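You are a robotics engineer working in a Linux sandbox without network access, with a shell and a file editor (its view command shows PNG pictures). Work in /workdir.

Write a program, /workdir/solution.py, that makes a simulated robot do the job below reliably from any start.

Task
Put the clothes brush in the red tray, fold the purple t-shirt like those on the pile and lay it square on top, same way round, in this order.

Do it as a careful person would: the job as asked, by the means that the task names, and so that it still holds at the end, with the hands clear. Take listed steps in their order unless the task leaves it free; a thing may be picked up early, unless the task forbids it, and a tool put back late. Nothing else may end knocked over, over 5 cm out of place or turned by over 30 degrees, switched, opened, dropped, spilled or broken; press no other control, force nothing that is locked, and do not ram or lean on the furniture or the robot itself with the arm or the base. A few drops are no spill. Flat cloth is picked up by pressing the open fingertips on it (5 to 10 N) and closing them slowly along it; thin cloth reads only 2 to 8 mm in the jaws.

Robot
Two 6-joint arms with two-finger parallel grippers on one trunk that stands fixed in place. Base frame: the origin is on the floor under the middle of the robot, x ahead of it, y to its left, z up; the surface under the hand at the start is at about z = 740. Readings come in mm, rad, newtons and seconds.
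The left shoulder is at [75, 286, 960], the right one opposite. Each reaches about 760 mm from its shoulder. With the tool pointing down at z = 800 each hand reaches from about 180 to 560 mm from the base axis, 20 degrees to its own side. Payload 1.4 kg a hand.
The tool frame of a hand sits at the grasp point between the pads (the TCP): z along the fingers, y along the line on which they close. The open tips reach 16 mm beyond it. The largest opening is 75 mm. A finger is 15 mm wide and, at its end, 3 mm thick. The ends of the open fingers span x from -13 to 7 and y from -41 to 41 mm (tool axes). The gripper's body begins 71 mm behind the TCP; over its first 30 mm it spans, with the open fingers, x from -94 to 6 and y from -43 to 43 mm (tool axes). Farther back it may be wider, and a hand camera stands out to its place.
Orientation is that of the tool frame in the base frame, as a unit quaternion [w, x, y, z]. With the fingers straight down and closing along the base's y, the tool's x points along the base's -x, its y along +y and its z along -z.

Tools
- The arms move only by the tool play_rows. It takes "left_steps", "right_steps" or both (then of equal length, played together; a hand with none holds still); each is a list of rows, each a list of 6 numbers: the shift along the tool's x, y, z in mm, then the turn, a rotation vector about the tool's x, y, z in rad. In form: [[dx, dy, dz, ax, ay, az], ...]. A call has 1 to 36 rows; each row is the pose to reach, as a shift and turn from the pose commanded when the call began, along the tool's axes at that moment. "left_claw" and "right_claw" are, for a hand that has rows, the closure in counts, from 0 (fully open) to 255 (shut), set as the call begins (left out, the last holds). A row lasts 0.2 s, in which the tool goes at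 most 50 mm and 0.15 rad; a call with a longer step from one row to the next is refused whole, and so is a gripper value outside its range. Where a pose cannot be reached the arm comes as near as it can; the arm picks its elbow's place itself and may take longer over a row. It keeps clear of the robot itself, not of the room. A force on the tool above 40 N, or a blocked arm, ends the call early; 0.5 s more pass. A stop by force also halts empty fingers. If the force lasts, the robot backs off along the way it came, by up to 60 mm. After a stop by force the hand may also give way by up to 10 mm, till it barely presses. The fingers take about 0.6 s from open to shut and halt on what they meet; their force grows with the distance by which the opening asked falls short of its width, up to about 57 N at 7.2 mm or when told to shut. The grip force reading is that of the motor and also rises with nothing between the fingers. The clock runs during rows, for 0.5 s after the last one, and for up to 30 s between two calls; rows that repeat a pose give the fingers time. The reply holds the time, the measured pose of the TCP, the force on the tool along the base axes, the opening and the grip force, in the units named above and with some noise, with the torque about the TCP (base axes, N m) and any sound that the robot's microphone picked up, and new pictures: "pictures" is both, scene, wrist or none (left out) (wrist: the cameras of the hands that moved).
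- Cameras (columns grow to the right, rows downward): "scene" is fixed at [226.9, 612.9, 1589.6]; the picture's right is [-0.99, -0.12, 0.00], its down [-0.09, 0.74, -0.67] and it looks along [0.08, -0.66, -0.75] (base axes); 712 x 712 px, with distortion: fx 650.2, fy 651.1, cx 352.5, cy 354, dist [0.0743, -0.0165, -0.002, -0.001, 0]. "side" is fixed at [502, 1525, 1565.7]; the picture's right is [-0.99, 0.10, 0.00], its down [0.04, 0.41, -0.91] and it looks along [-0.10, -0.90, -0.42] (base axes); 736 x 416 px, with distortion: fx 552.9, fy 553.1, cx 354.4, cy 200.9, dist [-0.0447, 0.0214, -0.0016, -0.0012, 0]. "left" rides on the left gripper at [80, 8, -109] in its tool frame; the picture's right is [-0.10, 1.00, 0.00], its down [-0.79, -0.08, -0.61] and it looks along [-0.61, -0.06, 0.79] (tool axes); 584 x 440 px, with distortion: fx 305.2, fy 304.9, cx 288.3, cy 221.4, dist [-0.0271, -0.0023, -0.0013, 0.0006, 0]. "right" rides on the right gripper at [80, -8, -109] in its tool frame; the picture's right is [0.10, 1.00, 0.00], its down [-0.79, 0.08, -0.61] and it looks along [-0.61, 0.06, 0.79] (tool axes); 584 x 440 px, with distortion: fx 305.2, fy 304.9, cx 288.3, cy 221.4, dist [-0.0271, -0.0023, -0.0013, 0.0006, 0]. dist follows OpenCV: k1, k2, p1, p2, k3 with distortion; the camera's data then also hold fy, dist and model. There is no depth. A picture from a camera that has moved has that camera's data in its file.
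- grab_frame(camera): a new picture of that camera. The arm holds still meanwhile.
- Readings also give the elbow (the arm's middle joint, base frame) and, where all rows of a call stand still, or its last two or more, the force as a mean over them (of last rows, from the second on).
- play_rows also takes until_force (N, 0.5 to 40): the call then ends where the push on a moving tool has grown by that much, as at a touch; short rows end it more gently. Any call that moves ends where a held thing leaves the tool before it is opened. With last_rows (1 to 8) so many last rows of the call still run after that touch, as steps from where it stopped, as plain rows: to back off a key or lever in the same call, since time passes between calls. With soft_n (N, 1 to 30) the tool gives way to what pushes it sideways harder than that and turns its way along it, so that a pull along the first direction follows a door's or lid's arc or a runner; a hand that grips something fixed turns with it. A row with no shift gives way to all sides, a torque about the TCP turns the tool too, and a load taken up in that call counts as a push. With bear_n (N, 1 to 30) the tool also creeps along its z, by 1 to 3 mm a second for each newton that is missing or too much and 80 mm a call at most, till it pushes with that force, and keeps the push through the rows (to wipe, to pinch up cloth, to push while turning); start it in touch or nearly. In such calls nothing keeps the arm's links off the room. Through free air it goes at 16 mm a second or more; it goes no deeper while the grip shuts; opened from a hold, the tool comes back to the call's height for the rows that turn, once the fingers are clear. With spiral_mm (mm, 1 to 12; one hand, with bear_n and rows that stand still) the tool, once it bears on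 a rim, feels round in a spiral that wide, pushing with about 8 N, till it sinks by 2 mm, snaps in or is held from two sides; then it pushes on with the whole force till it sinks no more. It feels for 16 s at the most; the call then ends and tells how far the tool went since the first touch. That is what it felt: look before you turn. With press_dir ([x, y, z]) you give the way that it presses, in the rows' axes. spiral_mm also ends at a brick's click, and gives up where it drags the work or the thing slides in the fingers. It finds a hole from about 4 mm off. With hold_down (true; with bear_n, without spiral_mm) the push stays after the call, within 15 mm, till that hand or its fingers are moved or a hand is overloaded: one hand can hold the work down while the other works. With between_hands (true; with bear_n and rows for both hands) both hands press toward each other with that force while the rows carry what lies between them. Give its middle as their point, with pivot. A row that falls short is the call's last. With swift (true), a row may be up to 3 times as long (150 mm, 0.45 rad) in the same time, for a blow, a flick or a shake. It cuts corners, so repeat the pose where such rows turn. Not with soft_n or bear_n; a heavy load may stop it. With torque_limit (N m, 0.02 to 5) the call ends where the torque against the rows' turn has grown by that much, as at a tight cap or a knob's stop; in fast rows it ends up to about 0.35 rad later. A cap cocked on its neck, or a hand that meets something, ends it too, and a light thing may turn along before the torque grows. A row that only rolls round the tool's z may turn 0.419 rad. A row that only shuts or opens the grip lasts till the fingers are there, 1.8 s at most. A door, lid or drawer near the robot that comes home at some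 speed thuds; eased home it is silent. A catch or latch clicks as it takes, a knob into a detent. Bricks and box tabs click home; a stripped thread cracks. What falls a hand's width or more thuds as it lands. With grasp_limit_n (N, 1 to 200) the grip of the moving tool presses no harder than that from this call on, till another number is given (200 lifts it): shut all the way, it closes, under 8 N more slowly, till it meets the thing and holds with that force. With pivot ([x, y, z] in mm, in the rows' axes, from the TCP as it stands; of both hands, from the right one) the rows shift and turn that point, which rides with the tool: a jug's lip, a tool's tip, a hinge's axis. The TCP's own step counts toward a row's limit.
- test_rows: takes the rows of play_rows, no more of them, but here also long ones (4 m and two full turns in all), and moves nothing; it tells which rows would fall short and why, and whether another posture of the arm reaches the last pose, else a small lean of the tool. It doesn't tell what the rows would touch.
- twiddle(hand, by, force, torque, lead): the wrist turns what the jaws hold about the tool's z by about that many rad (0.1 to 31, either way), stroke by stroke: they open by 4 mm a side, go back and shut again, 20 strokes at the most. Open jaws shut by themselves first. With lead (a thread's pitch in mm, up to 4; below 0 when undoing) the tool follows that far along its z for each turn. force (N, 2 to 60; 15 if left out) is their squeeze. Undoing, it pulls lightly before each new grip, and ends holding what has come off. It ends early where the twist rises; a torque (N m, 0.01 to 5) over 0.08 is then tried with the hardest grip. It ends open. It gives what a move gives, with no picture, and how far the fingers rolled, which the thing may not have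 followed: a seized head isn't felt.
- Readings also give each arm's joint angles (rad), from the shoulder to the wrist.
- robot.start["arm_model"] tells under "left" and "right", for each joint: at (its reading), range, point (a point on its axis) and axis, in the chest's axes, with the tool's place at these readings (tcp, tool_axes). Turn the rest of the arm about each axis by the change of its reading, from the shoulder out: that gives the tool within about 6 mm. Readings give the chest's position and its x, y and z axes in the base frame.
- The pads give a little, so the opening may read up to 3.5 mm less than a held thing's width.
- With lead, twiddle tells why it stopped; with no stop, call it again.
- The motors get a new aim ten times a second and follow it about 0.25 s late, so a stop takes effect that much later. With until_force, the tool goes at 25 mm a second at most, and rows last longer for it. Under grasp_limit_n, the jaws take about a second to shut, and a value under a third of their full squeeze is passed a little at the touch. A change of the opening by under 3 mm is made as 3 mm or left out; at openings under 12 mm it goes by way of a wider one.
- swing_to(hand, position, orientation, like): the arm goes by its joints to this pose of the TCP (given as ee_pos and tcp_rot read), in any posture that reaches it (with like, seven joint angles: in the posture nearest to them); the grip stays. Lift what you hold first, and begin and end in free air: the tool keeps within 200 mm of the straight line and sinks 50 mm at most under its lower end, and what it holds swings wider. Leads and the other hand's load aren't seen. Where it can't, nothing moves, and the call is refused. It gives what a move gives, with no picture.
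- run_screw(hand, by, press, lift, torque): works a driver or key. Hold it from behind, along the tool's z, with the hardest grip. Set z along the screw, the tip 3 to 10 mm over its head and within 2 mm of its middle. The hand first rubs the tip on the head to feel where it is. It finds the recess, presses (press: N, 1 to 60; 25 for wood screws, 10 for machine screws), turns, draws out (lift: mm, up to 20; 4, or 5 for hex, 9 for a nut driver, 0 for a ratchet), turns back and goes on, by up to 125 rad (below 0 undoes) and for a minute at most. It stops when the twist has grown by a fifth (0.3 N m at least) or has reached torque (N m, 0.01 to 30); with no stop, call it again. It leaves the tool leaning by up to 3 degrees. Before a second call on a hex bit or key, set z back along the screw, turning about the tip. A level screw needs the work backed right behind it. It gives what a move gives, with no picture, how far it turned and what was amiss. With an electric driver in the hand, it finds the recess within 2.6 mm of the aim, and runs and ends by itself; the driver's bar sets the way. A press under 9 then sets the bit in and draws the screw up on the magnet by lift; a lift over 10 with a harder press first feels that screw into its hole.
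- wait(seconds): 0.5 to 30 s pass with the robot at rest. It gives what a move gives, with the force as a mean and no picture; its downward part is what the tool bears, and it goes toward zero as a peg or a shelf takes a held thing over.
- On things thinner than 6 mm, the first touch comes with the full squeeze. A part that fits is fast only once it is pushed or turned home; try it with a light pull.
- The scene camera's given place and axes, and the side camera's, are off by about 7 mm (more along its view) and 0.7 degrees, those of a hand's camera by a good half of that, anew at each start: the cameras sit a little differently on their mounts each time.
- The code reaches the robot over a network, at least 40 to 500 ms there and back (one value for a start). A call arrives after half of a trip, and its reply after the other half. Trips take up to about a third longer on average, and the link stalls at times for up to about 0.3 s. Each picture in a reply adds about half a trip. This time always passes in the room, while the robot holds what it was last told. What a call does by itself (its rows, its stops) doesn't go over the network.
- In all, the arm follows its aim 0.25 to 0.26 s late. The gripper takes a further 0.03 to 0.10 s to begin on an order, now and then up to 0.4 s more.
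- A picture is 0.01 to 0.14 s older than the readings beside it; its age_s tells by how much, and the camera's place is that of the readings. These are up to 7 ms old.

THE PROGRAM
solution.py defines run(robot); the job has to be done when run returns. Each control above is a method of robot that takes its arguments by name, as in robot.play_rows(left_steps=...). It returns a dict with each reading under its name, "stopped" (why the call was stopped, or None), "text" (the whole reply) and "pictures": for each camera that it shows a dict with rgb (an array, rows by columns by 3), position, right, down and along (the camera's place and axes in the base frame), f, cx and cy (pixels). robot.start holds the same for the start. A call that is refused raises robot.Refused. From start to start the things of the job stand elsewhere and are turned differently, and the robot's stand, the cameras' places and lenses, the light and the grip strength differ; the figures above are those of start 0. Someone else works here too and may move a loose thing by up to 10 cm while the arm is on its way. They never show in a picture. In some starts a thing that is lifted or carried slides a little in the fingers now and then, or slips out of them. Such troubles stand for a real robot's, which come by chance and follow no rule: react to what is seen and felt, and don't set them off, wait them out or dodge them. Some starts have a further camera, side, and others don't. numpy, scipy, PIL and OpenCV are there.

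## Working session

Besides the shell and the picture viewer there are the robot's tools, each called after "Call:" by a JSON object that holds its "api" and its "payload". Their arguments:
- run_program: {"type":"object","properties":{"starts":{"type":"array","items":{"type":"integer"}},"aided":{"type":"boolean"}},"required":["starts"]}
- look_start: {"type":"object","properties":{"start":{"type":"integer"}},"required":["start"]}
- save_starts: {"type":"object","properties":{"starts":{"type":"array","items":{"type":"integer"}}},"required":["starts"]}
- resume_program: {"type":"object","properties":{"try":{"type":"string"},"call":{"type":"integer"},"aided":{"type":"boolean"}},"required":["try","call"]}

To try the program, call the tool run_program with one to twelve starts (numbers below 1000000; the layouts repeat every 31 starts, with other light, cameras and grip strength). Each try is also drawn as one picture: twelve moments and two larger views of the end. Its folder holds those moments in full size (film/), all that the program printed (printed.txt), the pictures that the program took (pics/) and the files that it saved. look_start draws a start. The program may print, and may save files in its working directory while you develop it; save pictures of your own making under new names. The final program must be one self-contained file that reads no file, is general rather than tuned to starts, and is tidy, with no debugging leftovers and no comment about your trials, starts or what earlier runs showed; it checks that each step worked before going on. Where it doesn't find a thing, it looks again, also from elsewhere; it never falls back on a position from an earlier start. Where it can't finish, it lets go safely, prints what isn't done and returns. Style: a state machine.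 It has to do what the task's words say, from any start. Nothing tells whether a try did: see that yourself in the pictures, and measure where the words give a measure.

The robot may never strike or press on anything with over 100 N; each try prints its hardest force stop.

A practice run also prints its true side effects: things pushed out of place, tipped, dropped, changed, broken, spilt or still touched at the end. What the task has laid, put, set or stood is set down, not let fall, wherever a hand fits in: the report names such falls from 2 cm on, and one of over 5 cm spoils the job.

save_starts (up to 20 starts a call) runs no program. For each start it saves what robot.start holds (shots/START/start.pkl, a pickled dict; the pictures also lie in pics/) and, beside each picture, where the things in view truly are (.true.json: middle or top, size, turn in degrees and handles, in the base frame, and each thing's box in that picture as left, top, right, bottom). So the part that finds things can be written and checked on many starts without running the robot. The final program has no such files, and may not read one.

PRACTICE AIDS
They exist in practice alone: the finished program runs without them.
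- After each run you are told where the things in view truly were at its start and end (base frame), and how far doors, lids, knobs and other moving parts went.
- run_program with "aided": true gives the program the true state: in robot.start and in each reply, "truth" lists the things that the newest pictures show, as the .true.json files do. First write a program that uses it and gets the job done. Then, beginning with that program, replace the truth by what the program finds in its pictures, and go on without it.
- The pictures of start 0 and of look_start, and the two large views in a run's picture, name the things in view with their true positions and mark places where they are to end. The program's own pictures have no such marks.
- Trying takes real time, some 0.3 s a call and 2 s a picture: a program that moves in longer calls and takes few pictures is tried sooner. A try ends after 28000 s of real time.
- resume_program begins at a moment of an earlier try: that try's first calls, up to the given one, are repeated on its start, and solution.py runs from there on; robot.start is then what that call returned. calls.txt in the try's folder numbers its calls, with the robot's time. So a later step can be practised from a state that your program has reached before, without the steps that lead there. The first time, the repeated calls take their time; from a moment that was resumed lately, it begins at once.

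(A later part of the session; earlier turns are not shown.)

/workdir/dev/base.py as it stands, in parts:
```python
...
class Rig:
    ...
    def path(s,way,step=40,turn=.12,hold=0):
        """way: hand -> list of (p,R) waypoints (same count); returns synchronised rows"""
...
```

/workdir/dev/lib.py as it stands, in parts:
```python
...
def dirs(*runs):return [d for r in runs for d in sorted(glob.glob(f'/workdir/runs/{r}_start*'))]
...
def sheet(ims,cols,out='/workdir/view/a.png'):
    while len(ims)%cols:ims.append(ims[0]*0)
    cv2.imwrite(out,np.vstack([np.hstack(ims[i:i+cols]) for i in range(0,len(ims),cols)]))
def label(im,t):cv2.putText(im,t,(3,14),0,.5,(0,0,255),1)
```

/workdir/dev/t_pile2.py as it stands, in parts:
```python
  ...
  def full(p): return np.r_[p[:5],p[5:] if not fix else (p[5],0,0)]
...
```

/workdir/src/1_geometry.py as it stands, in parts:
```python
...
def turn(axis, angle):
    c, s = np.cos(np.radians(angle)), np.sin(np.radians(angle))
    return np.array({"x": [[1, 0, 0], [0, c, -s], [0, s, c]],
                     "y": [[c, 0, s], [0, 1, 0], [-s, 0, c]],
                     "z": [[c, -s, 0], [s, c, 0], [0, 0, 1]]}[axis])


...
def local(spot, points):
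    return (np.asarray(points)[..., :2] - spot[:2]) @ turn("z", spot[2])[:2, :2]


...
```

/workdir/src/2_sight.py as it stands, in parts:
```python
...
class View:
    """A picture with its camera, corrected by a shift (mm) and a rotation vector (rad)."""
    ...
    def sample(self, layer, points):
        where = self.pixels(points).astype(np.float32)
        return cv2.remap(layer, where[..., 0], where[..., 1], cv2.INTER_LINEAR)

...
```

```bash
cd /workdir; cat src/6_job.py; cat dev/lib.py
```

```text
# ---------------------------------------------------------------- the job

HUES = {"brush": WOOD, "tray": RED, "shirt": PURPLE, "pile": PURPLE}
BRUSH_IN_TRAY, SHIRT_ON_PILE = "brush in the tray", "shirt folded and laid square on the pile"
PILE_IN_PLACE = "pile back in its place"
MOST_TROUBLES, MOST_VISITS = 4, 12
THINNEST = 1.5
PUSH_HEIGHT = 7.0


class Job:
    """Each state is a method that returns the next state.

    After a trouble the hands let go and the job goes on from the state in self.resume.
    """

    def __init__(self, robot):
        self.robot = robot
        self.arms = Arms(robot)
        self.correction = np.zeros(6)
        self.view = None
        self.shape = {"brush": BRUSH, "tray": TRAY, "shirt": SHIRT, "pile": PILE}
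        self.spot = {}
        self.home = self.destination = None
        self.folded_side, self.strip_width = 0, STRIP_WIDTH
        self.resume = self.calibrate
        self.done = {BRUSH_IN_TRAY: False, SHIRT_ON_PILE: False, PILE_IN_PLACE: True}

    # ------------------------------------------------------------ looking

    def glance(self):
        return View(self.robot.grab_frame(camera="scene")["pictures"]["scene"], self.correction)

    def hand_view(self, hand):
        picture = self.robot.grab_frame(camera=hand)["pictures"][hand]
        return View(picture, np.r_[self.arms.offset[hand], 0, 0, 0])

    def other_views(self):
        """Views from each hand's camera held over its half of the table, then from the side camera."""
        for hand in HANDS[::-1]:
            for heading in (-15, 15):
                base = np.r_[ARM_BASE[hand], heading]
                self.arms.travel({hand: [(np.r_[at(base, 300), 1040], facing(heading, 15))]}, hold=2)
                yield self.hand_view(hand)
            self.arms.park()
        if "side" in self.robot.start["pictures"]:
            yield View(self.robot.grab_frame(camera="side")["pictures"]["side"], np.zeros(6))

    def locate(self, view, name, need):
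        spot = view.find(self.shape[name], HUES[name], need, self.spot.get(name))
        if spot is not None:
            self.spot[name] = spot
        return spot is not None

    def look(self, *names):
        self.arms.park()
        self.view = self.glance()
        for name in names:
            if not self.locate(self.view, name, 0.5):
                if not any(self.locate(view, name, 0.6) for view in self.other_views()):
                    raise Trouble(f"the {name} is not to be seen")
                self.arms.park()

    def has_moved(self, view, name):
        return view.shows_shift(self.view, self.shape[name], HUES[name], self.spot[name])

    def check_unmoved(self, *names):
        view = self.glance()
        for name in names:
            if self.has_moved(view, name):
                raise Trouble(f"the {name} has been moved")

    def touch(self, hand, point):
        """Rest the shut fingertips on the shirt; gives what the camera and the arm make of their place."""
        arms = self.arms
        pose = showing_pose(hand, point, self.view.eye)
        arms.travel({hand: [moved(pose, 75 * UP), moved(pose, 35 * UP)]})
        height = arms.feel_down(hand, pose)
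        view, reached = self.glance(), arms.pose(hand)
        arms.move({hand: [moved(pose, -height * UP), moved(pose, 80 * UP)]}, step=30)
        pixel = view.find_fingertips(moved(reached, height * UP))
        return height, (hand, view.picture, pixel, tip_of(reached))

    def calibrate(self):
        """Bring the scene camera and the arms' readings into agreement, and see how each hand truly tilts."""
        self.look("shirt")
        arms, touches, heights, sights = self.arms, [], {hand: [] for hand in HANDS}, {}
        for hand in HANDS:
            arms.travel({**{other: [arms.parking[other]] for other in HANDS},
                         hand: [hem_viewpoint(hand, self.spot["shirt"])]}, hold=1, claw=SHUT)
            sights[hand] = self.hand_view(hand), arms.pose(hand)
            arms.shift([hand], turn("z", azimuth(hand, arms.goal[hand][0])) @ (-70, 0, 0))
            for u, v in ((140, 90), (340, 110), (240, 20), (150, -30)):
                height, touch = self.touch(hand, at(self.spot["shirt"], u, SIDE[hand] * v))
                heights[hand].append(height)
                touches += [touch] if touch[2] is not None else []
                if sum(touch[0] == hand for touch in touches) == 2:
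                    break
        if len(touches) < 2:
            raise Trouble("the camera does not show the fingertips")
        self.correction, offsets = reconcile(touches)
        self.locate(View(self.view.picture, self.correction), "shirt", 0.5)
        for hand, (view, pose) in sights.items():
            arms.correct(hand, np.r_[offsets[hand], np.mean(heights[hand])])
            rotation = view.turn_about(pose[0], self.spot["shirt"])
            if rotation is not None:
                arms.wrist_error[hand] = np.linalg.solve(wrist_axes(hand, pose), rotation)
        return self.find_brush

    # ------------------------------------------------------------ the brush

    def centred_on_brush(self, hand, pose):
        """The grasp, moved across the brush to where the hand's own camera sees it."""
        brush = self.spot["brush"]
        seen = self.hand_view(hand).find(BRUSH, WOOD, 0.5, brush)
        if seen is None:
            return pose
        if apart(seen, brush) > 45:
            raise Trouble("the brush has been moved")
        seen[2] = nearest_axis(seen[2], brush[2])
        aside = local(brush, pose[0])[1] - local(seen, pose[0])[1]
        return moved(pose, turn("z", seen[2]) @ (0, aside, 0))

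    def take_brush(self, hand, pose):
        """Grasp the brush; gives the height of the grasp."""
        arms = self.arms
        arms.travel({hand: [drawn_back(hand, pose), moved(pose, 50 * UP)]}, claw=OPEN)
        arms.allow_for_lag([hand], (1, 1, 0.5))
        self.check_unmoved("brush")
        pose = self.centred_on_brush(hand, pose)
        arms.move({hand: [moved(pose, 40 * UP), pose]}, step=14)
        if arms.miss(hand)[2] < -11:
            raise Trouble("a finger came down on the brush")
        arms.settle(hand, pose[1][:, 1], 4)
        arms.grip([hand], SHUT, grasp_limit_n=200)
        self.check_brush_held(hand)
        return arms.pose(hand)[0][2]

    def check_brush_held(self, hand):
        if not 30 < self.arms.opening(hand) < 52:
            raise Trouble("the brush is not in the hand")

    def set_brush_down(self, hand, pose):
        arms = self.arms
        self.check_brush_held(hand)
        arms.allow_for_lag([hand], (1, 1, 0))
        arms.lag[hand][2] = 0
        arms.move({hand: [moved(pose, -4 * UP)]}, step=12)
        arms.grip([hand], claw_for(62))
        arms.shift([hand], 130 * UP, step=30)

    def find_brush(self):
        self.resume = self.find_brush
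        self.look("brush", "tray", "pile", "shirt")
        brush, tray = self.spot["brush"], self.spot["tray"]
        self.done[BRUSH_IN_TRAY] = np.all(abs(local(tray, [at(brush, -45), at(brush, 45)])) < (82, 38))
        if self.done[BRUSH_IN_TRAY]:
            return self.find_flat_shirt
        if upright_grasp(brush):
            return self.brush_to_tray
        return self.pass_brush if leaning_grasp(brush, self.spot["pile"]) else self.turn_brush

    def turn_brush(self):
        """Pull a brush that lies crosswise and too far out round toward the robot."""
        arms = self.arms
        stroke = hook_stroke(self.spot["brush"], self.spot["pile"])
        if stroke is None:
            raise Trouble("the brush is out of reach")
        start, end = stroke
        arms.travel({"right": [drawn_back("right", start), moved(start, 45 * UP)]}, claw=SHUT)
        arms.allow_for_lag(["right"], (1, 1, 0.5))
        self.check_unmoved("brush")
        arms.move({"right": [start]}, step=15)
        arms.move({"right": [end]}, step=10)
        arms.move({"right": [moved(between(end, start, 0.15), 40 * UP), drawn_back("right", end)]}, step=25)
        return self.find_brush

    def pass_brush(self):
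        """The right hand brings the brush to where the left one reaches it."""
        arms, pile = self.arms, self.spot["pile"]
        pose, lean = leaning_grasp(self.spot["brush"], pile)
        end = relay_pose(self.spot["shirt"], lean)
        height = self.take_brush("right", pose)
        path = [around("right", pose, end, share) for share in np.linspace(0, 1, 12)]
        low = all(hand_clear(moved(p, 35 * UP), pile) and not over_pile(pile, p[0], 75) for p in path)
        lift = (35 if low else 62) * UP
        arms.shift(["right"], lift, step=15)
        arms.allow_for_lag(["right"], (0, 0, 1))
        arms.move({"right": [moved(end, lift)]}, step=30, arc=True)
        self.set_brush_down("right", (np.r_[end[0][:2], height + CLOTH - TABLE], end[1]))
        return self.find_brush

    def brush_to_tray(self):
        arms = self.arms
        height = self.take_brush("left", upright_grasp(self.spot["brush"]))
        arms.shift(["left"], 42 * UP, step=15)
        for _ in range(3):
            tray = self.spot["tray"]
            end = np.r_[tray[:2], height + TRAY_FLOOR - CLOTH], facing(nearest_axis(tray[2], azimuth("left", tray)))
            arms.allow_for_lag(["left"], (0, 0, 1))
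            arms.move({"left": [moved(end, 40 * UP)]}, step=30, arc=True)
            if not self.has_moved(self.glance(), "tray"):
                self.set_brush_down("left", end)
                return self.find_brush
            arms.shift(["left"], 90 * UP)
            self.look("tray")
            arms.travel({"left": [moved(end, 130 * UP)]})
        raise Trouble("the tray does not stay in one place")

    # ------------------------------------------------------------ the shirt

    def pinch(self, poses, approach, opening, depth, watched=("shirt",)):
        """Press the open fingertips on the cloth and close them along it, harder if it is missed."""
        arms, hands = self.arms, list(poses)
        poses = {hand: arms.levelled(hand, pose, depth) for hand, pose in poses.items()}
        arms.travel({hand: [approach[hand], moved(pose, 55 * UP), moved(pose, 30 * UP), moved(pose, 18 * UP)]
                     for hand, pose in poses.items()}, claw=claw_for(opening))
        self.check_unmoved(*watched)
        for extra in (0, 7, 14):
            arms.move({hand: [poses[hand], pressed(hand, poses[hand], depth + extra)] for hand in hands}, step=12)
            arms.grip(hands, SHUT, grasp_limit_n=40)
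            hands = [hand for hand in hands if arms.opening(hand) < THINNEST]
            if not hands:
                return
            arms.grip(hands, claw_for(20))
            arms.move({hand: [poses[hand], moved(poses[hand], 22 * UP)] for hand in hands}, step=12)
            arms.grip(hands, claw_for(opening))
        raise Trouble("the cloth was not pinched up")

    def check_cloth_held(self):
        if min(self.arms.opening(hand) for hand in HANDS) < THINNEST:
            raise Trouble("the shirt has slipped from a hand")

    def find_flat_shirt(self):
        self.resume = self.find_flat_shirt
        self.look("shirt")
        if self.folded_side:
            self.spot["shirt"] = self.view.measure_open_side(self.spot["shirt"], -self.folded_side)
            return self.fold_side
        return self.draw_shirt if self.spot["shirt"][0] > NEAREST_HEM + 22 else self.fold_side

    def draw_shirt(self):
        """Pull a shirt whose shoulders lie too far out toward the robot by its hem."""
        arms, shirt = self.arms, self.spot["shirt"]
        points = {hand: at(shirt, HEM_PINCH[0], SIDE[hand] * 130) for hand in HANDS}
        poses = {hand: near_pose(hand, points[hand], CLOTH) for hand in HANDS}
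        self.pinch(poses, {hand: moved(poses[hand], (40, 0, 130)) for hand in HANDS}, 46, 18)
        pull = np.array([NEAREST_HEM + 4 - shirt[0], 0, 0])
        arms.move({hand: [moved(poses[hand], 10 * UP), moved(poses[hand], pull + 5 * UP)] for hand in HANDS}, step=15)
        self.check_cloth_held()
        arms.grip(HANDS, claw_for(46))
        arms.shift(HANDS, (30, 0, 130), step=30)
        return self.find_flat_shirt

    def fold_side(self):
        """Fold one side under, shifting the shirt so that the strip ends between the arms."""
        arms, shirt = self.arms, self.spot["shirt"]
        lies = at(shirt, NECK / 2)[1]
        side = -self.folded_side or (1 if lies < STRIP_MIDDLE + 15 else -1)
        wanted = STRIP_MIDDLE + (0 if self.folded_side else side * (FLAP_DRAG + 8))
        middle = side * max(side * wanted, side * lies + FLAP_DRAG + 8)
        pinch, lift, lay = side_fold(shirt, side, middle, not self.folded_side)
        far, near = HANDS[::side]
        aside = {far: (np.array([480.0, side * 320, 900]), facing(0, 25)),
                 near: (np.array([290.0, -side * 120, 890]), facing(0))}
        self.pinch(pinch, aside, 46, 18)
        arms.move(lift, step=35, hold=1)
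        self.check_cloth_held()
        arms.move(lay, step=25)
        self.check_cloth_held()
        arms.grip(HANDS, claw_for(46))
        arms.travel({hand: [moved(arms.goal[hand], (10, -side * 20, 60) if hand == near else 65 * UP), aside[hand]]
                     for hand in HANDS})
        self.spot["shirt"] = np.array([shirt[0], wanted, 0])
        self.shape["shirt"] = STRIP if self.folded_side else ONE_SIDE_FOLDED[side]
        self.folded_side = side
        return self.find_strip if self.shape["shirt"] is STRIP else self.find_flat_shirt

    def find_strip(self):
        self.resume = self.find_strip
        self.look("shirt", "pile")
        self.spot["shirt"], self.strip_width = self.view.measure_strip(self.spot["shirt"])
        pile = self.spot["pile"]
        if laying_leeway(pile) > (8 if self.home is None else 2):
            return self.fold_onto_pile
        self.destination = laying_spot(pile, self.spot["shirt"])
        if apart(pile, self.destination) > 20:
            return self.fetch_pile
        if laying_leeway(pile) < -4:
            raise Trouble("the pile cannot be brought in reach of both hands")
        return self.fold_onto_pile

    def push_pile(self, end, leans):
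        arms = self.arms
        stroke = [arms.levelled("right", pose, 0) for pose in push_stroke(self.spot["pile"], end, leans)]
        arms.travel({"right": [drawn_back("right", moved(stroke[0], 30 * UP)), moved(stroke[0], 70 * UP)]}, claw=OPEN)
        arms.allow_for_lag(["right"], (1, 1, 0))
        self.check_unmoved("pile")
        height = -arms.feel_down("right", stroke[0])
        if height > 20:
            raise Trouble("the fingers came down on the pile")
        behind, *stroke, clear = [moved(pose, (height + PUSH_HEIGHT) * UP) for pose in stroke]
        arms.move({"right": [moved(behind, 12 * UP), behind]})
        if self.home is None:
            self.home = self.spot["pile"]
        self.done[PILE_IN_PLACE] = False
        arms.move({"right": stroke}, step=18)
        arms.settle("right", turn("z", end[2])[:, 1], 5)
        arms.move({"right": [clear, moved(clear, 65 * UP), drawn_back("right", moved(clear, 45 * UP))]}, step=40)
        self.spot["pile"] = end

    def fetch_pile(self):
        """Only the right hand reaches the pile's place: slide the pile to where both do."""
        self.push_pile(self.destination, (0, 8, 16, 22))
        return self.find_strip

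    def fold_onto_pile(self):
        """Lift the strip by its middle, so that it hangs double, and lay it on the pile collar up."""
        arms, pile, strip = self.arms, self.spot["pile"], self.spot["shirt"]
        middle = np.r_[at(strip, MIDDLE_FOLD), strip[2]]
        poses = across(middle, 0, self.strip_width / 2 - MIDDLE_INSET, CLOTH + 4)
        self.pinch(poses, across(middle, 10, 150, CLOTH + 140), 75, MIDDLE_DEPTH, ("shirt", "pile"))
        half_span = self.strip_width / 2 - MIDDLE_INSET + MIDDLE_SPREAD
        over, touching, low, laid = lay_stations(pile, half_span)
        hanging = MIDDLE_FOLD - GATHERED + LAY_RISE
        arms.move(through(poses, across(middle, 0, half_span, CLOTH + 30),
                          across(middle, 10, half_span, CLOTH + 0.6 * hanging, 22),
                          across(middle, 25, half_span, PILE_TOP + hanging + 10, 42)), step=35)
        self.check_cloth_held()
        arms.allow_for_lag(HANDS, (0, 0, 1))
        arms.move(through(over), step=30, hold=1)
        arms.allow_for_lag(HANDS, (0.7, 0.7, 0.8))
        arms.shift(HANDS, 0, hold=2)
        self.check_cloth_held()
        for hand in HANDS:
            arms.lag[hand] *= 0.3
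        arms.move(through(touching, low), step=22)
        arms.allow_for_lag(HANDS)
        arms.move(through(laid), step=20)
        self.check_cloth_held()
        self.shape["pile"], self.resume = STACK, self.check_stack
        arms.grip(HANDS, claw_for(31))
        axes = turn("z", pile[2])
        arms.move({hand: [moved(laid[hand], axes @ (-8, 0, 32)), moved(laid[hand], axes @ (15, SIDE[hand] * 10, 95))]
                   for hand in HANDS}, step=25)
        arms.travel({"left": [(np.array([300.0, 100, 930]), facing(-50, 15))],
                     "right": [(np.array([320.0, -380, 930]), facing(20, 10))]})
        return self.check_stack

    def check_stack(self):
        """See that no cloth sticks out from the pile, and that the pile stands where it stood."""
        self.resume = self.check_stack
        self.look("pile")
        pile = self.spot["pile"]
        self.done[SHIRT_ON_PILE] = self.shape["pile"] is STACK and self.view.overhang(STACK, pile) < 25
        if self.home is None:
            return None
        self.done[PILE_IN_PLACE] = apart(pile, self.home) < 40 and abs(pile[2] - self.home[2]) < 20
        return self.return_pile if abs(local(pile, self.home)[1]) > 25 else None

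    def return_pile(self):
        pile = self.spot["pile"]
        ahead, aside = local(pile, self.home)
        straight = np.r_[at(pile, np.clip(ahead, -0.3 * abs(aside), 0.3 * abs(aside)), aside), pile[2]]
        self.push_pile(self.home if abs(slip_of(pile, self.home)) < 35 else straight, (-15, -8, 0, 8, 16))
        return self.check_stack

    # ------------------------------------------------------------ running

    def set_down(self):
        """Lower whatever the hands hold until it rests."""
        arms, way = self.arms, {}
        for hand in HANDS:
            if arms.claw[hand] == SHUT and arms.opening(hand) > THINNEST:
                pose = arms.pose(hand)
                on_pile = "pile" in self.spot and over_pile(self.spot["pile"], pose[0], 10)
                way[hand] = [moved(pose, min(0, (PILE_TOP if on_pile else TABLE) + 14 - tip_of(pose)[2]) * UP)]
        if way:
            arms.move(way, step=20)

    def open_hands(self):
        for hand in HANDS:
            if self.arms.claw[hand] == SHUT:
                self.arms.grip([hand], claw_for(self.arms.opening(hand) + 22))

    def rise(self):
        low = {hand: self.arms.pose(hand) for hand in HANDS if self.arms.pose(hand)[0][2] < 880}
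        if low:
            self.arms.move({hand: [moved(pose, 35 * UP), drawn_back(hand, moved(pose, 25 * UP))]
                            for hand, pose in low.items()}, step=30)

    def let_go(self):
        """Set down what is held, open the hands and take them clear."""
        for step in (self.set_down, self.open_hands, self.rise, self.arms.park):
            try:
                step()
            except (Trouble, self.robot.Refused) as trouble:
                print(f"while letting go: {trouble}")

    def run(self):
        state, visits, troubles = self.calibrate, Counter(), Counter()
        while state is not None:
            try:
                visits[state] += 1
                if visits[state] > MOST_VISITS:
                    raise Trouble("this step has been tried too often")
                state = state()
            except (Trouble, self.robot.Refused) as trouble:
                print(f"{state.__name__}: {trouble}")
                self.let_go()
                troubles[self.resume] += 1
                if troubles[self.resume] <= MOST_TROUBLES:
                    state = self.resume
                elif self.home is not None and self.resume != self.check_stack:
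                    state = self.check_stack
                else:
                    state = None
        undone = [step for step, done in self.done.items() if not done]
        print("Not done: " + "; ".join(undone) if undone else "Done.")


def run(robot):
    Job(robot).run()
"""helpers for offline checks on the pictures of a run"""
import sys,re,glob,ast,os;sys.path.insert(0,'/workdir/dev')
from ortho import *
exec(''.join(open(f).read() for f in sorted(glob.glob('/workdir/src/[0-9]_*.py'))))
np.set_printoptions(precision=1,suppress=True,linewidth=200)
def dirs(*runs):return [d for r in runs for d in sorted(glob.glob(f'/workdir/runs/{r}_start*'))]
def correction(L):
    m=re.search(r'calib \[(.*?)\] \[(.*?)\]',L);return np.r_[np.array(m[1].split(),float),np.radians(np.array(m[2].split(),float))]
def frames(d):
    T=[float(l.split()[1]) for l in open(d+'/calls.txt') if 'grab_frame' in l]
    return list(zip(T,[f for f in sorted(glob.glob(d+'/pics/*.png')) if '/000_' not in f]))
def looks(d,state):
    """for each visit of a state: the view of its first scene picture, the truth then, and the log from there"""
    L=open(d+'/log.txt').read();F=frames(d);out=[]
    for m in re.finditer(r'STATE %s ([\d.]+)'%state,L):
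        f=[f for t,f in F if t>=float(m[1]) and f.endswith('scene.png')]
        T=re.search(r'truth shirt (\{.*\})',L[m.end():])
        if f:out.append((View(loadpic(f[0]),correction(L)),ast.literal_eval(T[1]) if T else None,L[m.end():],f[0]))
    return out
def flat(view,x0,x1,y0,y1,s,z=742):
    X,Y=np.meshgrid(np.arange(x1,x0,-1/s),np.arange(y1,y0,-1/s),indexing='ij')
    im=view.sample(view.picture['rgb'],np.stack([X,Y,np.full_like(X,z)],-1))[...,::-1].astype(np.float32)
    im=(np.clip(im/np.percentile(im,90)*.85,0,1)**.75*255).astype(np.uint8).copy()
    return im,lambda p:np.round((np.array([y1,x1])-np.asarray(p)[...,1::-1])*s).astype(np.int32)
def sheet(ims,cols,out='/workdir/view/a.png'):
    while len(ims)%cols:ims.append(ims[0]*0)
    cv2.imwrite(out,np.vstack([np.hstack(ims[i:i+cols]) for i in range(0,len(ims),cols)]))
def label(im,t):cv2.putText(im,t,(3,14),0,.5,(0,0,255),1)
```

Call:
{"api": "run_program", "payload": {"starts": [2074,2075,2076,2077,2078,2079,2080,2081,2082,2083,2084,2085], "aided": true}}

```text
start 2074: the program ran to its end; ended at 190 s after 95 calls; force stops 0; side effects: none; picture: runs/029_start2074/film.png
truly, at the start (base frame, mm): clothes brush middle [631.0, -391.0, 757.0], turned 55.0 degrees; red tray top [315.0, 345.0, 744.0], turned -90.0 degrees; purple t-shirt middle [444.0, 10.0, 742.0], its own corners (two of the hem, then the upper outer ends) [[184.0, 192.0, 742.0], [184.0, -172.0, 743.0], [571.0, -265.0, 743.0], [571.0, 284.0, 743.0]], the middle of its top edge [668.0, 10.0, 742.0], 100% lying open; red tray middle [315.0, 345.0, 754.0], turned -90.0 degrees; folded purple t-shirt middle [310.0, -350.0, 771.0], turned -91.0 degrees; folded purple t-shirt middle [307.0, -348.0, 750.0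], turned -93.0 degrees
truly, at the end (base frame, mm): clothes brush middle [631.0, -391.0, 757.0], turned 55.0 degrees; red tray top [315.0, 345.0, 744.0], turned -90.0 degrees; purple t-shirt middle [312.0, -347.0, 793.0], its own corners (two of the hem, then the upper outer ends) [[448.0, -311.0, 783.0], [428.0, -395.0, 789.0], [374.0, -318.0, 796.0], [389.0, -341.0, 789.0]], the middle of its top edge [418.0, -375.0, 789.0], 28% lying open; red tray middle [315.0, 345.0, 754.0], turned -90.0 degrees; folded purple t-shirt middle [324.0, -338.0, 771.0], turned -95.0 degrees; folded purple t-shirt middle [319.0, -346.0, 750.0], turned -97.0 degrees
Not done: brush in the tray
t 189.0

start 2075: the program ran to its end; ended at 171 s after 97 calls; force stops 0; side effects: none; picture: runs/029_start2075/film.png
truly, at the start (base frame, mm): clothes brush middle [582.0, -345.0, 757.0], turned -12.0 degrees; red tray top [315.0, 345.0, 744.0], turned -90.0 degrees; purple t-shirt middle [444.0, 10.0, 742.0], its own corners (two of the hem, then the upper outer ends) [[184.0, 192.0, 742.0], [184.0, -172.0, 743.0], [571.0, -265.0, 743.0], [571.0, 284.0, 743.0]], the middle of its top edge [668.0, 10.0, 742.0], 100% lying open; red tray middle [315.0, 345.0, 754.0], turned -90.0 degrees; folded purple t-shirt middle [324.0, -419.0, 771.0], turned -82.0 degrees; folded purple t-shirt middle [324.0, -411.0, 750.0], turned -85.0 degrees
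truly, at the end (base frame, mm): clothes brush middle [582.0, -345.0, 757.0], turned -12.0 degrees; red tray top [315.0, 345.0, 744.0], turned -90.0 degrees; purple t-shirt middle [333.0, -418.0, 794.0], its own corners (two of the hem, then the upper outer ends) [[449.0, -346.0, 783.0], [471.0, -443.0, 791.0], [365.0, -356.0, 795.0], [398.0, -480.0, 798.0]], the middle of its top edge [443.0, -392.0, 797.0], 26% lying open; folded purple t-shirt middle [339.0, -412.0, 771.0], turned -80.0 degrees; folded purple t-shirt middle [340.0, -409.0, 750.0], turned -83.0 degrees; red tray middle [315.0, 345.0, 754.0], turned -90.0 degrees
Not done: brush in the tray
t 171.1

start 2076: the program ran to its end; ended at 176 s after 96 calls; force stops 0; side effects: none; picture: runs/029_start2076/film.png
truly, at the start (base frame, mm): clothes brush middle [662.0, -455.0, 757.0], turned -54.0 degrees; red tray top [315.0, 245.0, 744.0], turned -90.0 degrees; purple t-shirt middle [444.0, -90.0, 742.0], its own corners (two of the hem, then the upper outer ends) [[184.0, 92.0, 742.0], [184.0, -272.0, 743.0], [571.0, -365.0, 743.0], [571.0, 184.0, 743.0]], the middle of its top edge [668.0, -90.0, 742.0], 100% lying open; folded purple t-shirt middle [411.0, -516.0, 771.0], turned -74.0 degrees; folded purple t-shirt middle [410.0, -507.0, 750.0], turned -77.0 degrees; red tray middle [315.0, 245.0, 754.0], turned -90.0 degrees
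truly, at the end (base frame, mm): clothes brush middle [662.0, -455.0, 757.0], turned -54.0 degrees; red tray top [315.0, 245.0, 744.0], turned -90.0 degrees; purple t-shirt middle [411.0, -531.0, 795.0], its own corners (two of the hem, then the upper outer ends) [[520.0, -473.0, 787.0], [539.0, -555.0, 790.0], [452.0, -477.0, 797.0], [481.0, -538.0, 789.0]], the middle of its top edge [526.0, -529.0, 793.0], 27% lying open; folded purple t-shirt middle [416.0, -510.0, 771.0], turned -80.0 degrees; folded purple t-shirt middle [419.0, -510.0, 750.0], turned -80.0 degrees; red tray middle [315.0, 245.0, 754.0], turned -90.0 degrees
Not done: brush in the tray
t 175.5

start 2077: the program ran to its end; ended at 170 s after 95 calls; force stops 0; side effects: none; picture: runs/029_start2077/film.png
truly, at the start (base frame, mm): clothes brush middle [711.0, -438.0, 757.0], turned -27.0 degrees; red tray top [315.0, 295.0, 744.0], turned -90.0 degrees; purple t-shirt middle [444.0, -40.0, 742.0], its own corners (two of the hem, then the upper outer ends) [[184.0, 142.0, 742.0], [184.0, -222.0, 743.0], [571.0, -315.0, 743.0], [571.0, 234.0, 743.0]], the middle of its top edge [668.0, -40.0, 742.0], 100% lying open; folded purple t-shirt middle [428.0, -477.0, 771.0], turned -96.0 degrees; folded purple t-shirt middle [425.0, -478.0, 750.0], turned -99.0 degrees; red tray middle [315.0, 295.0, 754.0], turned -90.0 degrees
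truly, at the end (base frame, mm): clothes brush middle [711.0, -438.0, 757.0], turned -27.0 degrees; red tray top [315.0, 295.0, 744.0], turned -90.0 degrees; purple t-shirt middle [385.0, -472.0, 794.0], its own corners (two of the hem, then the upper outer ends) [[525.0, -429.0, 784.0], [495.0, -502.0, 796.0], [452.0, -439.0, 796.0], [422.0, -519.0, 791.0]], the middle of its top edge [501.0, -493.0, 795.0], 27% lying open; folded purple t-shirt middle [397.0, -467.0, 771.0], turned -99.0 degrees; folded purple t-shirt middle [405.0, -477.0, 750.0], turned -98.0 degrees; red tray middle [315.0, 295.0, 754.0], turned -90.0 degrees
Not done: brush in the tray
t 169.6

start 2078: the program ran to its end; ended at 179 s after 94 calls; force stops 0; side effects: none; picture: runs/029_start2078/film.png
truly, at the start (base frame, mm): clothes brush middle [625.0, -345.0, 757.0], turned 123.0 degrees; red tray top [315.0, 445.0, 744.0], turned -90.0 degrees; purple t-shirt middle [444.0, 110.0, 742.0], its own corners (two of the hem, then the upper outer ends) [[184.0, 292.0, 742.0], [184.0, -72.0, 743.0], [571.0, -165.0, 743.0], [571.0, 384.0, 743.0]], the middle of its top edge [668.0, 110.0, 742.0], 100% lying open; folded purple t-shirt middle [356.0, -301.0, 771.0], turned -107.0 degrees; folded purple t-shirt middle [355.0, -299.0, 750.0], turned -109.0 degrees; red tray middle [315.0, 445.0, 754.0], turned -90.0 degrees
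truly, at the end (base frame, mm): clothes brush middle [625.0, -345.0, 757.0], turned 123.0 degrees; red tray top [315.0, 445.0, 744.0], turned -90.0 degrees; purple t-shirt middle [356.0, -284.0, 795.0], its own corners (two of the hem, then the upper outer ends) [[478.0, -251.0, 788.0], [460.0, -315.0, 786.0], [435.0, -254.0, 804.0], [413.0, -337.0, 799.0]], the middle of its top edge [471.0, -309.0, 783.0], 26% lying open; red tray middle [315.0, 445.0, 754.0], turned -90.0 degrees
Not done: brush in the tray
t 178.8

start 2079: the program ran to its end; ended at 168 s after 95 calls; force stops 0; side effects: none; picture: runs/029_start2079/film.png
truly, at the start (base frame, mm): clothes brush middle [612.0, -432.0, 757.0], turned -29.0 degrees; red tray top [315.0, 295.0, 744.0], turned -90.0 degrees; purple t-shirt middle [444.0, -40.0, 742.0], its own corners (two of the hem, then the upper outer ends) [[184.0, 142.0, 742.0], [184.0, -222.0, 743.0], [571.0, -315.0, 743.0], [571.0, 234.0, 743.0]], the middle of its top edge [668.0, -40.0, 742.0], 100% lying open; folded purple t-shirt middle [348.0, -462.0, 771.0], turned -90.0 degrees; folded purple t-shirt middle [345.0, -459.0, 750.0], turned -92.0 degrees; red tray middle [315.0, 295.0, 754.0], turned -90.0 degrees
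truly, at the end (base frame, mm): clothes brush middle [612.0, -432.0, 757.0], turned -29.0 degrees; red tray top [315.0, 295.0, 744.0], turned -90.0 degrees; purple t-shirt middle [341.0, -448.0, 795.0], its own corners (two of the hem, then the upper outer ends) [[468.0, -378.0, 785.0], [461.0, -500.0, 791.0], [409.0, -420.0, 794.0], [407.0, -461.0, 788.0]], the middle of its top edge [452.0, -463.0, 787.0], 28% lying open; folded purple t-shirt middle [351.0, -449.0, 771.0], turned -90.0 degrees; folded purple t-shirt middle [347.0, -453.0, 750.0], turned -92.0 degrees; red tray middle [315.0, 295.0, 754.0], turned -90.0 degrees
Not done: brush in the tray
t 167.8

start 2080: the program ran to its end; ended at 177 s after 95 calls; force stops 0; side effects: none; picture: runs/029_start2080/film.png
truly, at the start (base frame, mm): clothes brush middle [574.0, -418.0, 757.0], turned 133.0 degrees; red tray top [315.0, 295.0, 744.0], turned -90.0 degrees; purple t-shirt middle [444.0, -40.0, 742.0], its own corners (two of the hem, then the upper outer ends) [[184.0, 142.0, 742.0], [184.0, -222.0, 743.0], [571.0, -315.0, 743.0], [571.0, 234.0, 743.0]], the middle of its top edge [668.0, -40.0, 742.0], 100% lying open; red tray middle [315.0, 295.0, 754.0], turned -90.0 degrees; folded purple t-shirt middle [342.0, -473.0, 771.0], turned -92.0 degrees; folded purple t-shirt middle [339.0, -471.0, 750.0], turned -94.0 degrees
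truly, at the end (base frame, mm): clothes brush middle [574.0, -418.0, 757.0], turned 133.0 degrees; red tray top [315.0, 295.0, 744.0], turned -90.0 degrees; purple t-shirt middle [348.0, -448.0, 795.0], its own corners (two of the hem, then the upper outer ends) [[470.0, -427.0, 786.0], [460.0, -474.0, 787.0], [412.0, -409.0, 801.0], [409.0, -506.0, 791.0]], the middle of its top edge [461.0, -462.0, 789.0], 25% lying open; folded purple t-shirt middle [362.0, -457.0, 771.0], turned -95.0 degrees; folded purple t-shirt middle [358.0, -466.0, 750.0], turned -96.0 degrees; red tray middle [315.0, 295.0, 754.0], turned -90.0 degrees
Not done: brush in the tray
t 177.0

start 2081: the program ran to its end; ended at 180 s after 95 calls; force stops 0; side effects: none; picture: runs/029_start2081/film.png
truly, at the start (base frame, mm): clothes brush middle [733.0, -397.0, 757.0], turned 52.0 degrees; red tray top [315.0, 295.0, 744.0], turned -90.0 degrees; purple t-shirt middle [444.0, -40.0, 742.0], its own corners (two of the hem, then the upper outer ends) [[184.0, 142.0, 742.0], [184.0, -222.0, 743.0], [571.0, -315.0, 743.0], [571.0, 234.0, 743.0]], the middle of its top edge [668.0, -40.0, 742.0], 100% lying open; folded purple t-shirt middle [336.0, -460.0, 771.0], turned -90.0 degrees; folded purple t-shirt middle [333.0, -457.0, 750.0], turned -93.0 degrees; red tray middle [315.0, 295.0, 754.0], turned -90.0 degrees
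truly, at the end (base frame, mm): clothes brush middle [733.0, -397.0, 757.0], turned 52.0 degrees; red tray top [315.0, 295.0, 744.0], turned -90.0 degrees; purple t-shirt middle [347.0, -458.0, 795.0], its own corners (two of the hem, then the upper outer ends) [[467.0, -463.0, 791.0], [461.0, -475.0, 788.0], [417.0, -410.0, 804.0], [393.0, -513.0, 791.0]], the middle of its top edge [467.0, -475.0, 795.0], 25% lying open; red tray middle [315.0, 295.0, 754.0], turned -90.0 degrees
Not done: brush in the tray
t 180.3

start 2082: the program ran to its end; ended at 198 s after 99 calls; force stops 0; side effects: none; picture: runs/029_start2082/film.png
truly, at the start (base frame, mm): clothes brush middle [711.0, -269.0, 757.0], turned -105.0 degrees; red tray top [315.0, 445.0, 744.0], turned -90.0 degrees; purple t-shirt middle [444.0, 110.0, 742.0], its own corners (two of the hem, then the upper outer ends) [[184.0, 292.0, 742.0], [184.0, -72.0, 743.0], [571.0, -164.0, 743.0], [571.0, 384.0, 743.0]], the middle of its top edge [668.0, 110.0, 742.0], 100% lying open; red tray middle [315.0, 445.0, 754.0], turned -90.0 degrees; folded purple t-shirt middle [395.0, -299.0, 771.0], turned -80.0 degrees; folded purple t-shirt middle [395.0, -289.0, 750.0], turned -83.0 degrees
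truly, at the end (base frame, mm): clothes brush middle [711.0, -269.0, 757.0], turned -105.0 degrees; red tray top [315.0, 445.0, 744.0], turned -90.0 degrees; purple t-shirt middle [381.0, -288.0, 798.0], its own corners (two of the hem, then the upper outer ends) [[508.0, -264.0, 789.0], [483.0, -314.0, 790.0], [462.0, -237.0, 809.0], [453.0, -303.0, 806.0]], the middle of its top edge [493.0, -282.0, 795.0], 25% lying open; red tray middle [315.0, 445.0, 754.0], turned -90.0 degrees; folded purple t-shirt middle [395.0, -288.0, 771.0], turned -85.0 degrees; folded purple t-shirt middle [395.0, -286.0, 750.0], turned -87.0 degrees
Not done: brush in the tray
t 197.0

start 2083: the program ran to its end; ended at 191 s after 95 calls; force stops 0; side effects: none; picture: runs/029_start2083/film.png
truly, at the start (base frame, mm): clothes brush middle [733.0, -392.0, 757.0], turned -43.0 degrees; red tray top [315.0, 295.0, 744.0], turned -90.0 degrees; purple t-shirt middle [444.0, -40.0, 742.0], its own corners (two of the hem, then the upper outer ends) [[184.0, 142.0, 742.0], [184.0, -222.0, 743.0], [571.0, -315.0, 743.0], [571.0, 234.0, 743.0]], the middle of its top edge [668.0, -40.0, 742.0], 100% lying open; folded purple t-shirt middle [350.0, -420.0, 771.0], turned -99.0 degrees; folded purple t-shirt middle [348.0, -424.0, 750.0], turned -102.0 degrees; red tray middle [315.0, 295.0, 754.0], turned -90.0 degrees
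truly, at the end (base frame, mm): clothes brush middle [733.0, -392.0, 757.0], turned -43.0 degrees; red tray top [315.0, 295.0, 744.0], turned -90.0 degrees; purple t-shirt middle [343.0, -404.0, 795.0], its own corners (two of the hem, then the upper outer ends) [[484.0, -384.0, 784.0], [466.0, -435.0, 792.0], [391.0, -338.0, 803.0], [383.0, -476.0, 796.0]], the middle of its top edge [454.0, -413.0, 800.0], 24% lying open; red tray middle [315.0, 295.0, 754.0], turned -90.0 degrees
Not done: brush in the tray
t 190.6

start 2084: the program ran to its end; ended at 188 s after 94 calls; force stops 0; side effects: none; picture: runs/029_start2084/film.png
truly, at the start (base frame, mm): clothes brush middle [715.0, -314.0, 757.0], turned 26.0 degrees; red tray top [315.0, 395.0, 744.0], turned -90.0 degrees; purple t-shirt middle [444.0, 60.0, 742.0], its own corners (two of the hem, then the upper outer ends) [[184.0, 242.0, 742.0], [184.0, -122.0, 743.0], [571.0, -215.0, 743.0], [571.0, 334.0, 743.0]], the middle of its top edge [668.0, 60.0, 742.0], 100% lying open; folded purple t-shirt middle [359.0, -349.0, 771.0], turned -88.0 degrees; folded purple t-shirt middle [357.0, -344.0, 750.0], turned -90.0 degrees; red tray middle [315.0, 395.0, 754.0], turned -90.0 degrees
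truly, at the end (base frame, mm): clothes brush middle [715.0, -314.0, 757.0], turned 26.0 degrees; red tray top [315.0, 395.0, 744.0], turned -90.0 degrees; purple t-shirt middle [340.0, -341.0, 794.0], its own corners (two of the hem, then the upper outer ends) [[466.0, -286.0, 793.0], [469.0, -348.0, 789.0], [436.0, -350.0, 791.0], [372.0, -340.0, 802.0]], the middle of its top edge [445.0, -315.0, 796.0], 28% lying open; red tray middle [315.0, 395.0, 754.0], turned -90.0 degrees; folded purple t-shirt middle [362.0, -337.0, 771.0], turned -90.0 degrees; folded purple t-shirt middle [358.0, -341.0, 750.0], turned -92.0 degrees
Not done: brush in the tray
t 187.6

start 2085: the program ran to its end; ended at 210 s after 104 calls; force stops 0; side effects: none; picture: runs/029_start2085/film.png
truly, at the start (base frame, mm): clothes brush middle [720.0, -383.0, 757.0], turned -91.0 degrees; red tray top [365.0, 395.0, 744.0], turned -90.0 degrees; purple t-shirt middle [494.0, 60.0, 742.0], its own corners (two of the hem, then the upper outer ends) [[234.0, 242.0, 742.0], [234.0, -122.0, 743.0], [621.0, -215.0, 743.0], [621.0, 334.0, 743.0]], the middle of its top edge [718.0, 60.0, 742.0], 100% lying open; folded purple t-shirt middle [452.0, -374.0, 771.0], turned -76.0 degrees; folded purple t-shirt middle [451.0, -364.0, 750.0], turned -78.0 degrees; red tray middle [365.0, 395.0, 754.0], turned -90.0 degrees
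truly, at the end (base frame, mm): clothes brush middle [720.0, -383.0, 757.0], turned -91.0 degrees; red tray top [365.0, 395.0, 744.0], turned -90.0 degrees; purple t-shirt middle [440.0, -373.0, 794.0], its own corners (two of the hem, then the upper outer ends) [[560.0, -290.0, 797.0], [558.0, -344.0, 787.0], [494.0, -300.0, 791.0], [483.0, -441.0, 794.0]], the middle of its top edge [555.0, -375.0, 797.0], 25% lying open; red tray middle [365.0, 395.0, 754.0], turned -90.0 degrees
Not done: brush in the tray
t 209.8
```

```bash
cd /workdir; cat > dev/tops.py <<'E'
"""tops.py RUN [n]: the close-ups of the stack, seen from straight above in the pile's frame"""
import sys,pickle;sys.path.insert(0,'/workdir/dev')
from lib import *
ims=[];S=1.15;k=int(sys.argv[2]) if len(sys.argv)>2 else 0
for d in dirs(sys.argv[1]):
    fs=sorted(glob.glob(d+'/top*.pkl'))
    if not fs:continue
    o=pickle.load(open(fs[k],'rb'));v=View(o['pic'],o['c']);T=o['truth']
    sl=[t for t in T if 'folded' in t['name'] and 'centre' in t];sh=[t for t in T if 'neck' in t]
    top=[t for t in sl if t['centre'][2]>765]
    spot=np.r_[top[0]['centre'][:2],top[0]['yaw']+90] if top else o['spot']
    U,V=np.meshgrid(np.arange(170,-170,-1/S),np.arange(165,-165,-1/S),indexing='ij')
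    P=spot[:2]+np.stack([U,V],-1)@turn('z',spot[2])[:2,:2].T
    im=v.sample(v.picture['rgb'],np.concatenate([P,np.full(U.shape+(1,),792.)],-1))[...,::-1].astype(np.float32)
    c=im[120:270,120:260];im=(np.clip(im/np.percentile(c,97)*.8,0,1)**.8*255).astype(np.uint8).copy()
    px=lambda u,w:(int(round((165-w)*S)),int(round((170-u)*S)))
    cv2.rectangle(im,px(122,107.5),px(-122,-107.5),(0,255,0),1)
    if sh:
        n=local(spot,np.array(sh[0]['neck']));cv2.circle(im,px(*n),3,(0,255,255),-1)
        for c in sh[0]['own_corners']:cv2.circle(im,px(*local(spot,np.array(c))),2,(0,0,255),-1)
        print(d[-4:],'true' if top else 'est ','neck',n,'middle',local(spot,np.array(sh[0]['centre'])) if 'centre' in sh[0] else list(sh[0]),'corners',local(spot,np.array(sh[0]['corners'])).round().tolist(), 'spot err',o['spot']-spot)
    label(im,d[-4:]+(' true' if top else ''));ims.append(im)
sheet(ims,4)
E
python3 dev/tops.py 029
```

```text
2074 true neck [ 96.8 -25.1] middle [-11.4  -7.4] corners [[77.0, -129.0], [114.0, 82.0], [-119.0, 85.0], [-126.0, -99.0]] spot err [ 2.5 -4.5 -0.8]
2075 true neck [106.4   4.6] middle [-6.6 -2.9] corners [[-112.0, -93.0], [109.0, -82.0], [107.0, 108.0], [-118.0, 69.0]] spot err [ 4.  -8.1  0.3]
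2076 true neck [103.4 -30. ] middle [-9.9 -8. ] corners [[-121.0, -94.0], [86.0, -118.0], [91.0, 103.0], [-109.0, 79.0]] spot err [ 0.  -7.7 -0.1]
2077 true neck [106.7  -7.1] middle [-11.7  -3.4] corners [[92.0, -111.0], [116.0, 91.0], [-112.0, 86.0], [-123.0, -90.0]] spot err [ 3.2 -3.2 -1.7]
2078 true neck [99.5  6.8] middle [-17.8   3.9] corners [[-133.0, -84.0], [94.0, -105.0], [84.0, 109.0], [-131.0, 76.0]] spot err [-5.9  1.9  0.2]
2079 true neck [101.  -14.6] middle [-10.9   1.1] corners [[-122.0, -87.0], [88.0, -107.0], [107.0, 102.0], [-115.0, 92.0]] spot err [ 2.6 -2.1 -0.4]
2080 true neck [98.2  3.6] middle [-14.7   9.5] corners [[-130.0, -74.0], [84.0, -97.0], [93.0, 107.0], [-123.0, 89.0]] spot err [-3.5  0.9 -1.5]
2081 true neck [106.7 -10.7] middle [-14.2  -4.5] corners [[-128.0, -80.0], [95.0, -103.0], [91.0, 92.0], [-121.0, 76.0]] spot err [-3.5 -5.9  0. ]
2082 true neck [99.2 -1.7] middle [-13.9   1.2] corners [[89.0, -111.0], [72.0, 118.0], [-114.0, 82.0], [-136.0, -45.0]] spot err [-1.6  8.7  0.8]
2083 true neck [95.2 12.3] middle [-15.9   3.3] corners [[-115.0, -85.0], [94.0, -72.0], [95.0, 108.0], [-130.0, 64.0]] spot err [-2.2  0.2  1.1]
2084 true neck [84.  24.4] middle [-20.3  -1.9] corners [[-115.0, -95.0], [86.0, -121.0], [94.0, 97.0], [-136.0, 79.0]] spot err [-1.1  4.6  0.4]
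2085 true neck [104.1 -39.5] middle [-7.2 -9.7] corners [[-120.0, -78.0], [91.0, -121.0], [117.0, 92.0], [-112.0, 72.0]] spot err [ 3.7  0.4 -1.4]
```

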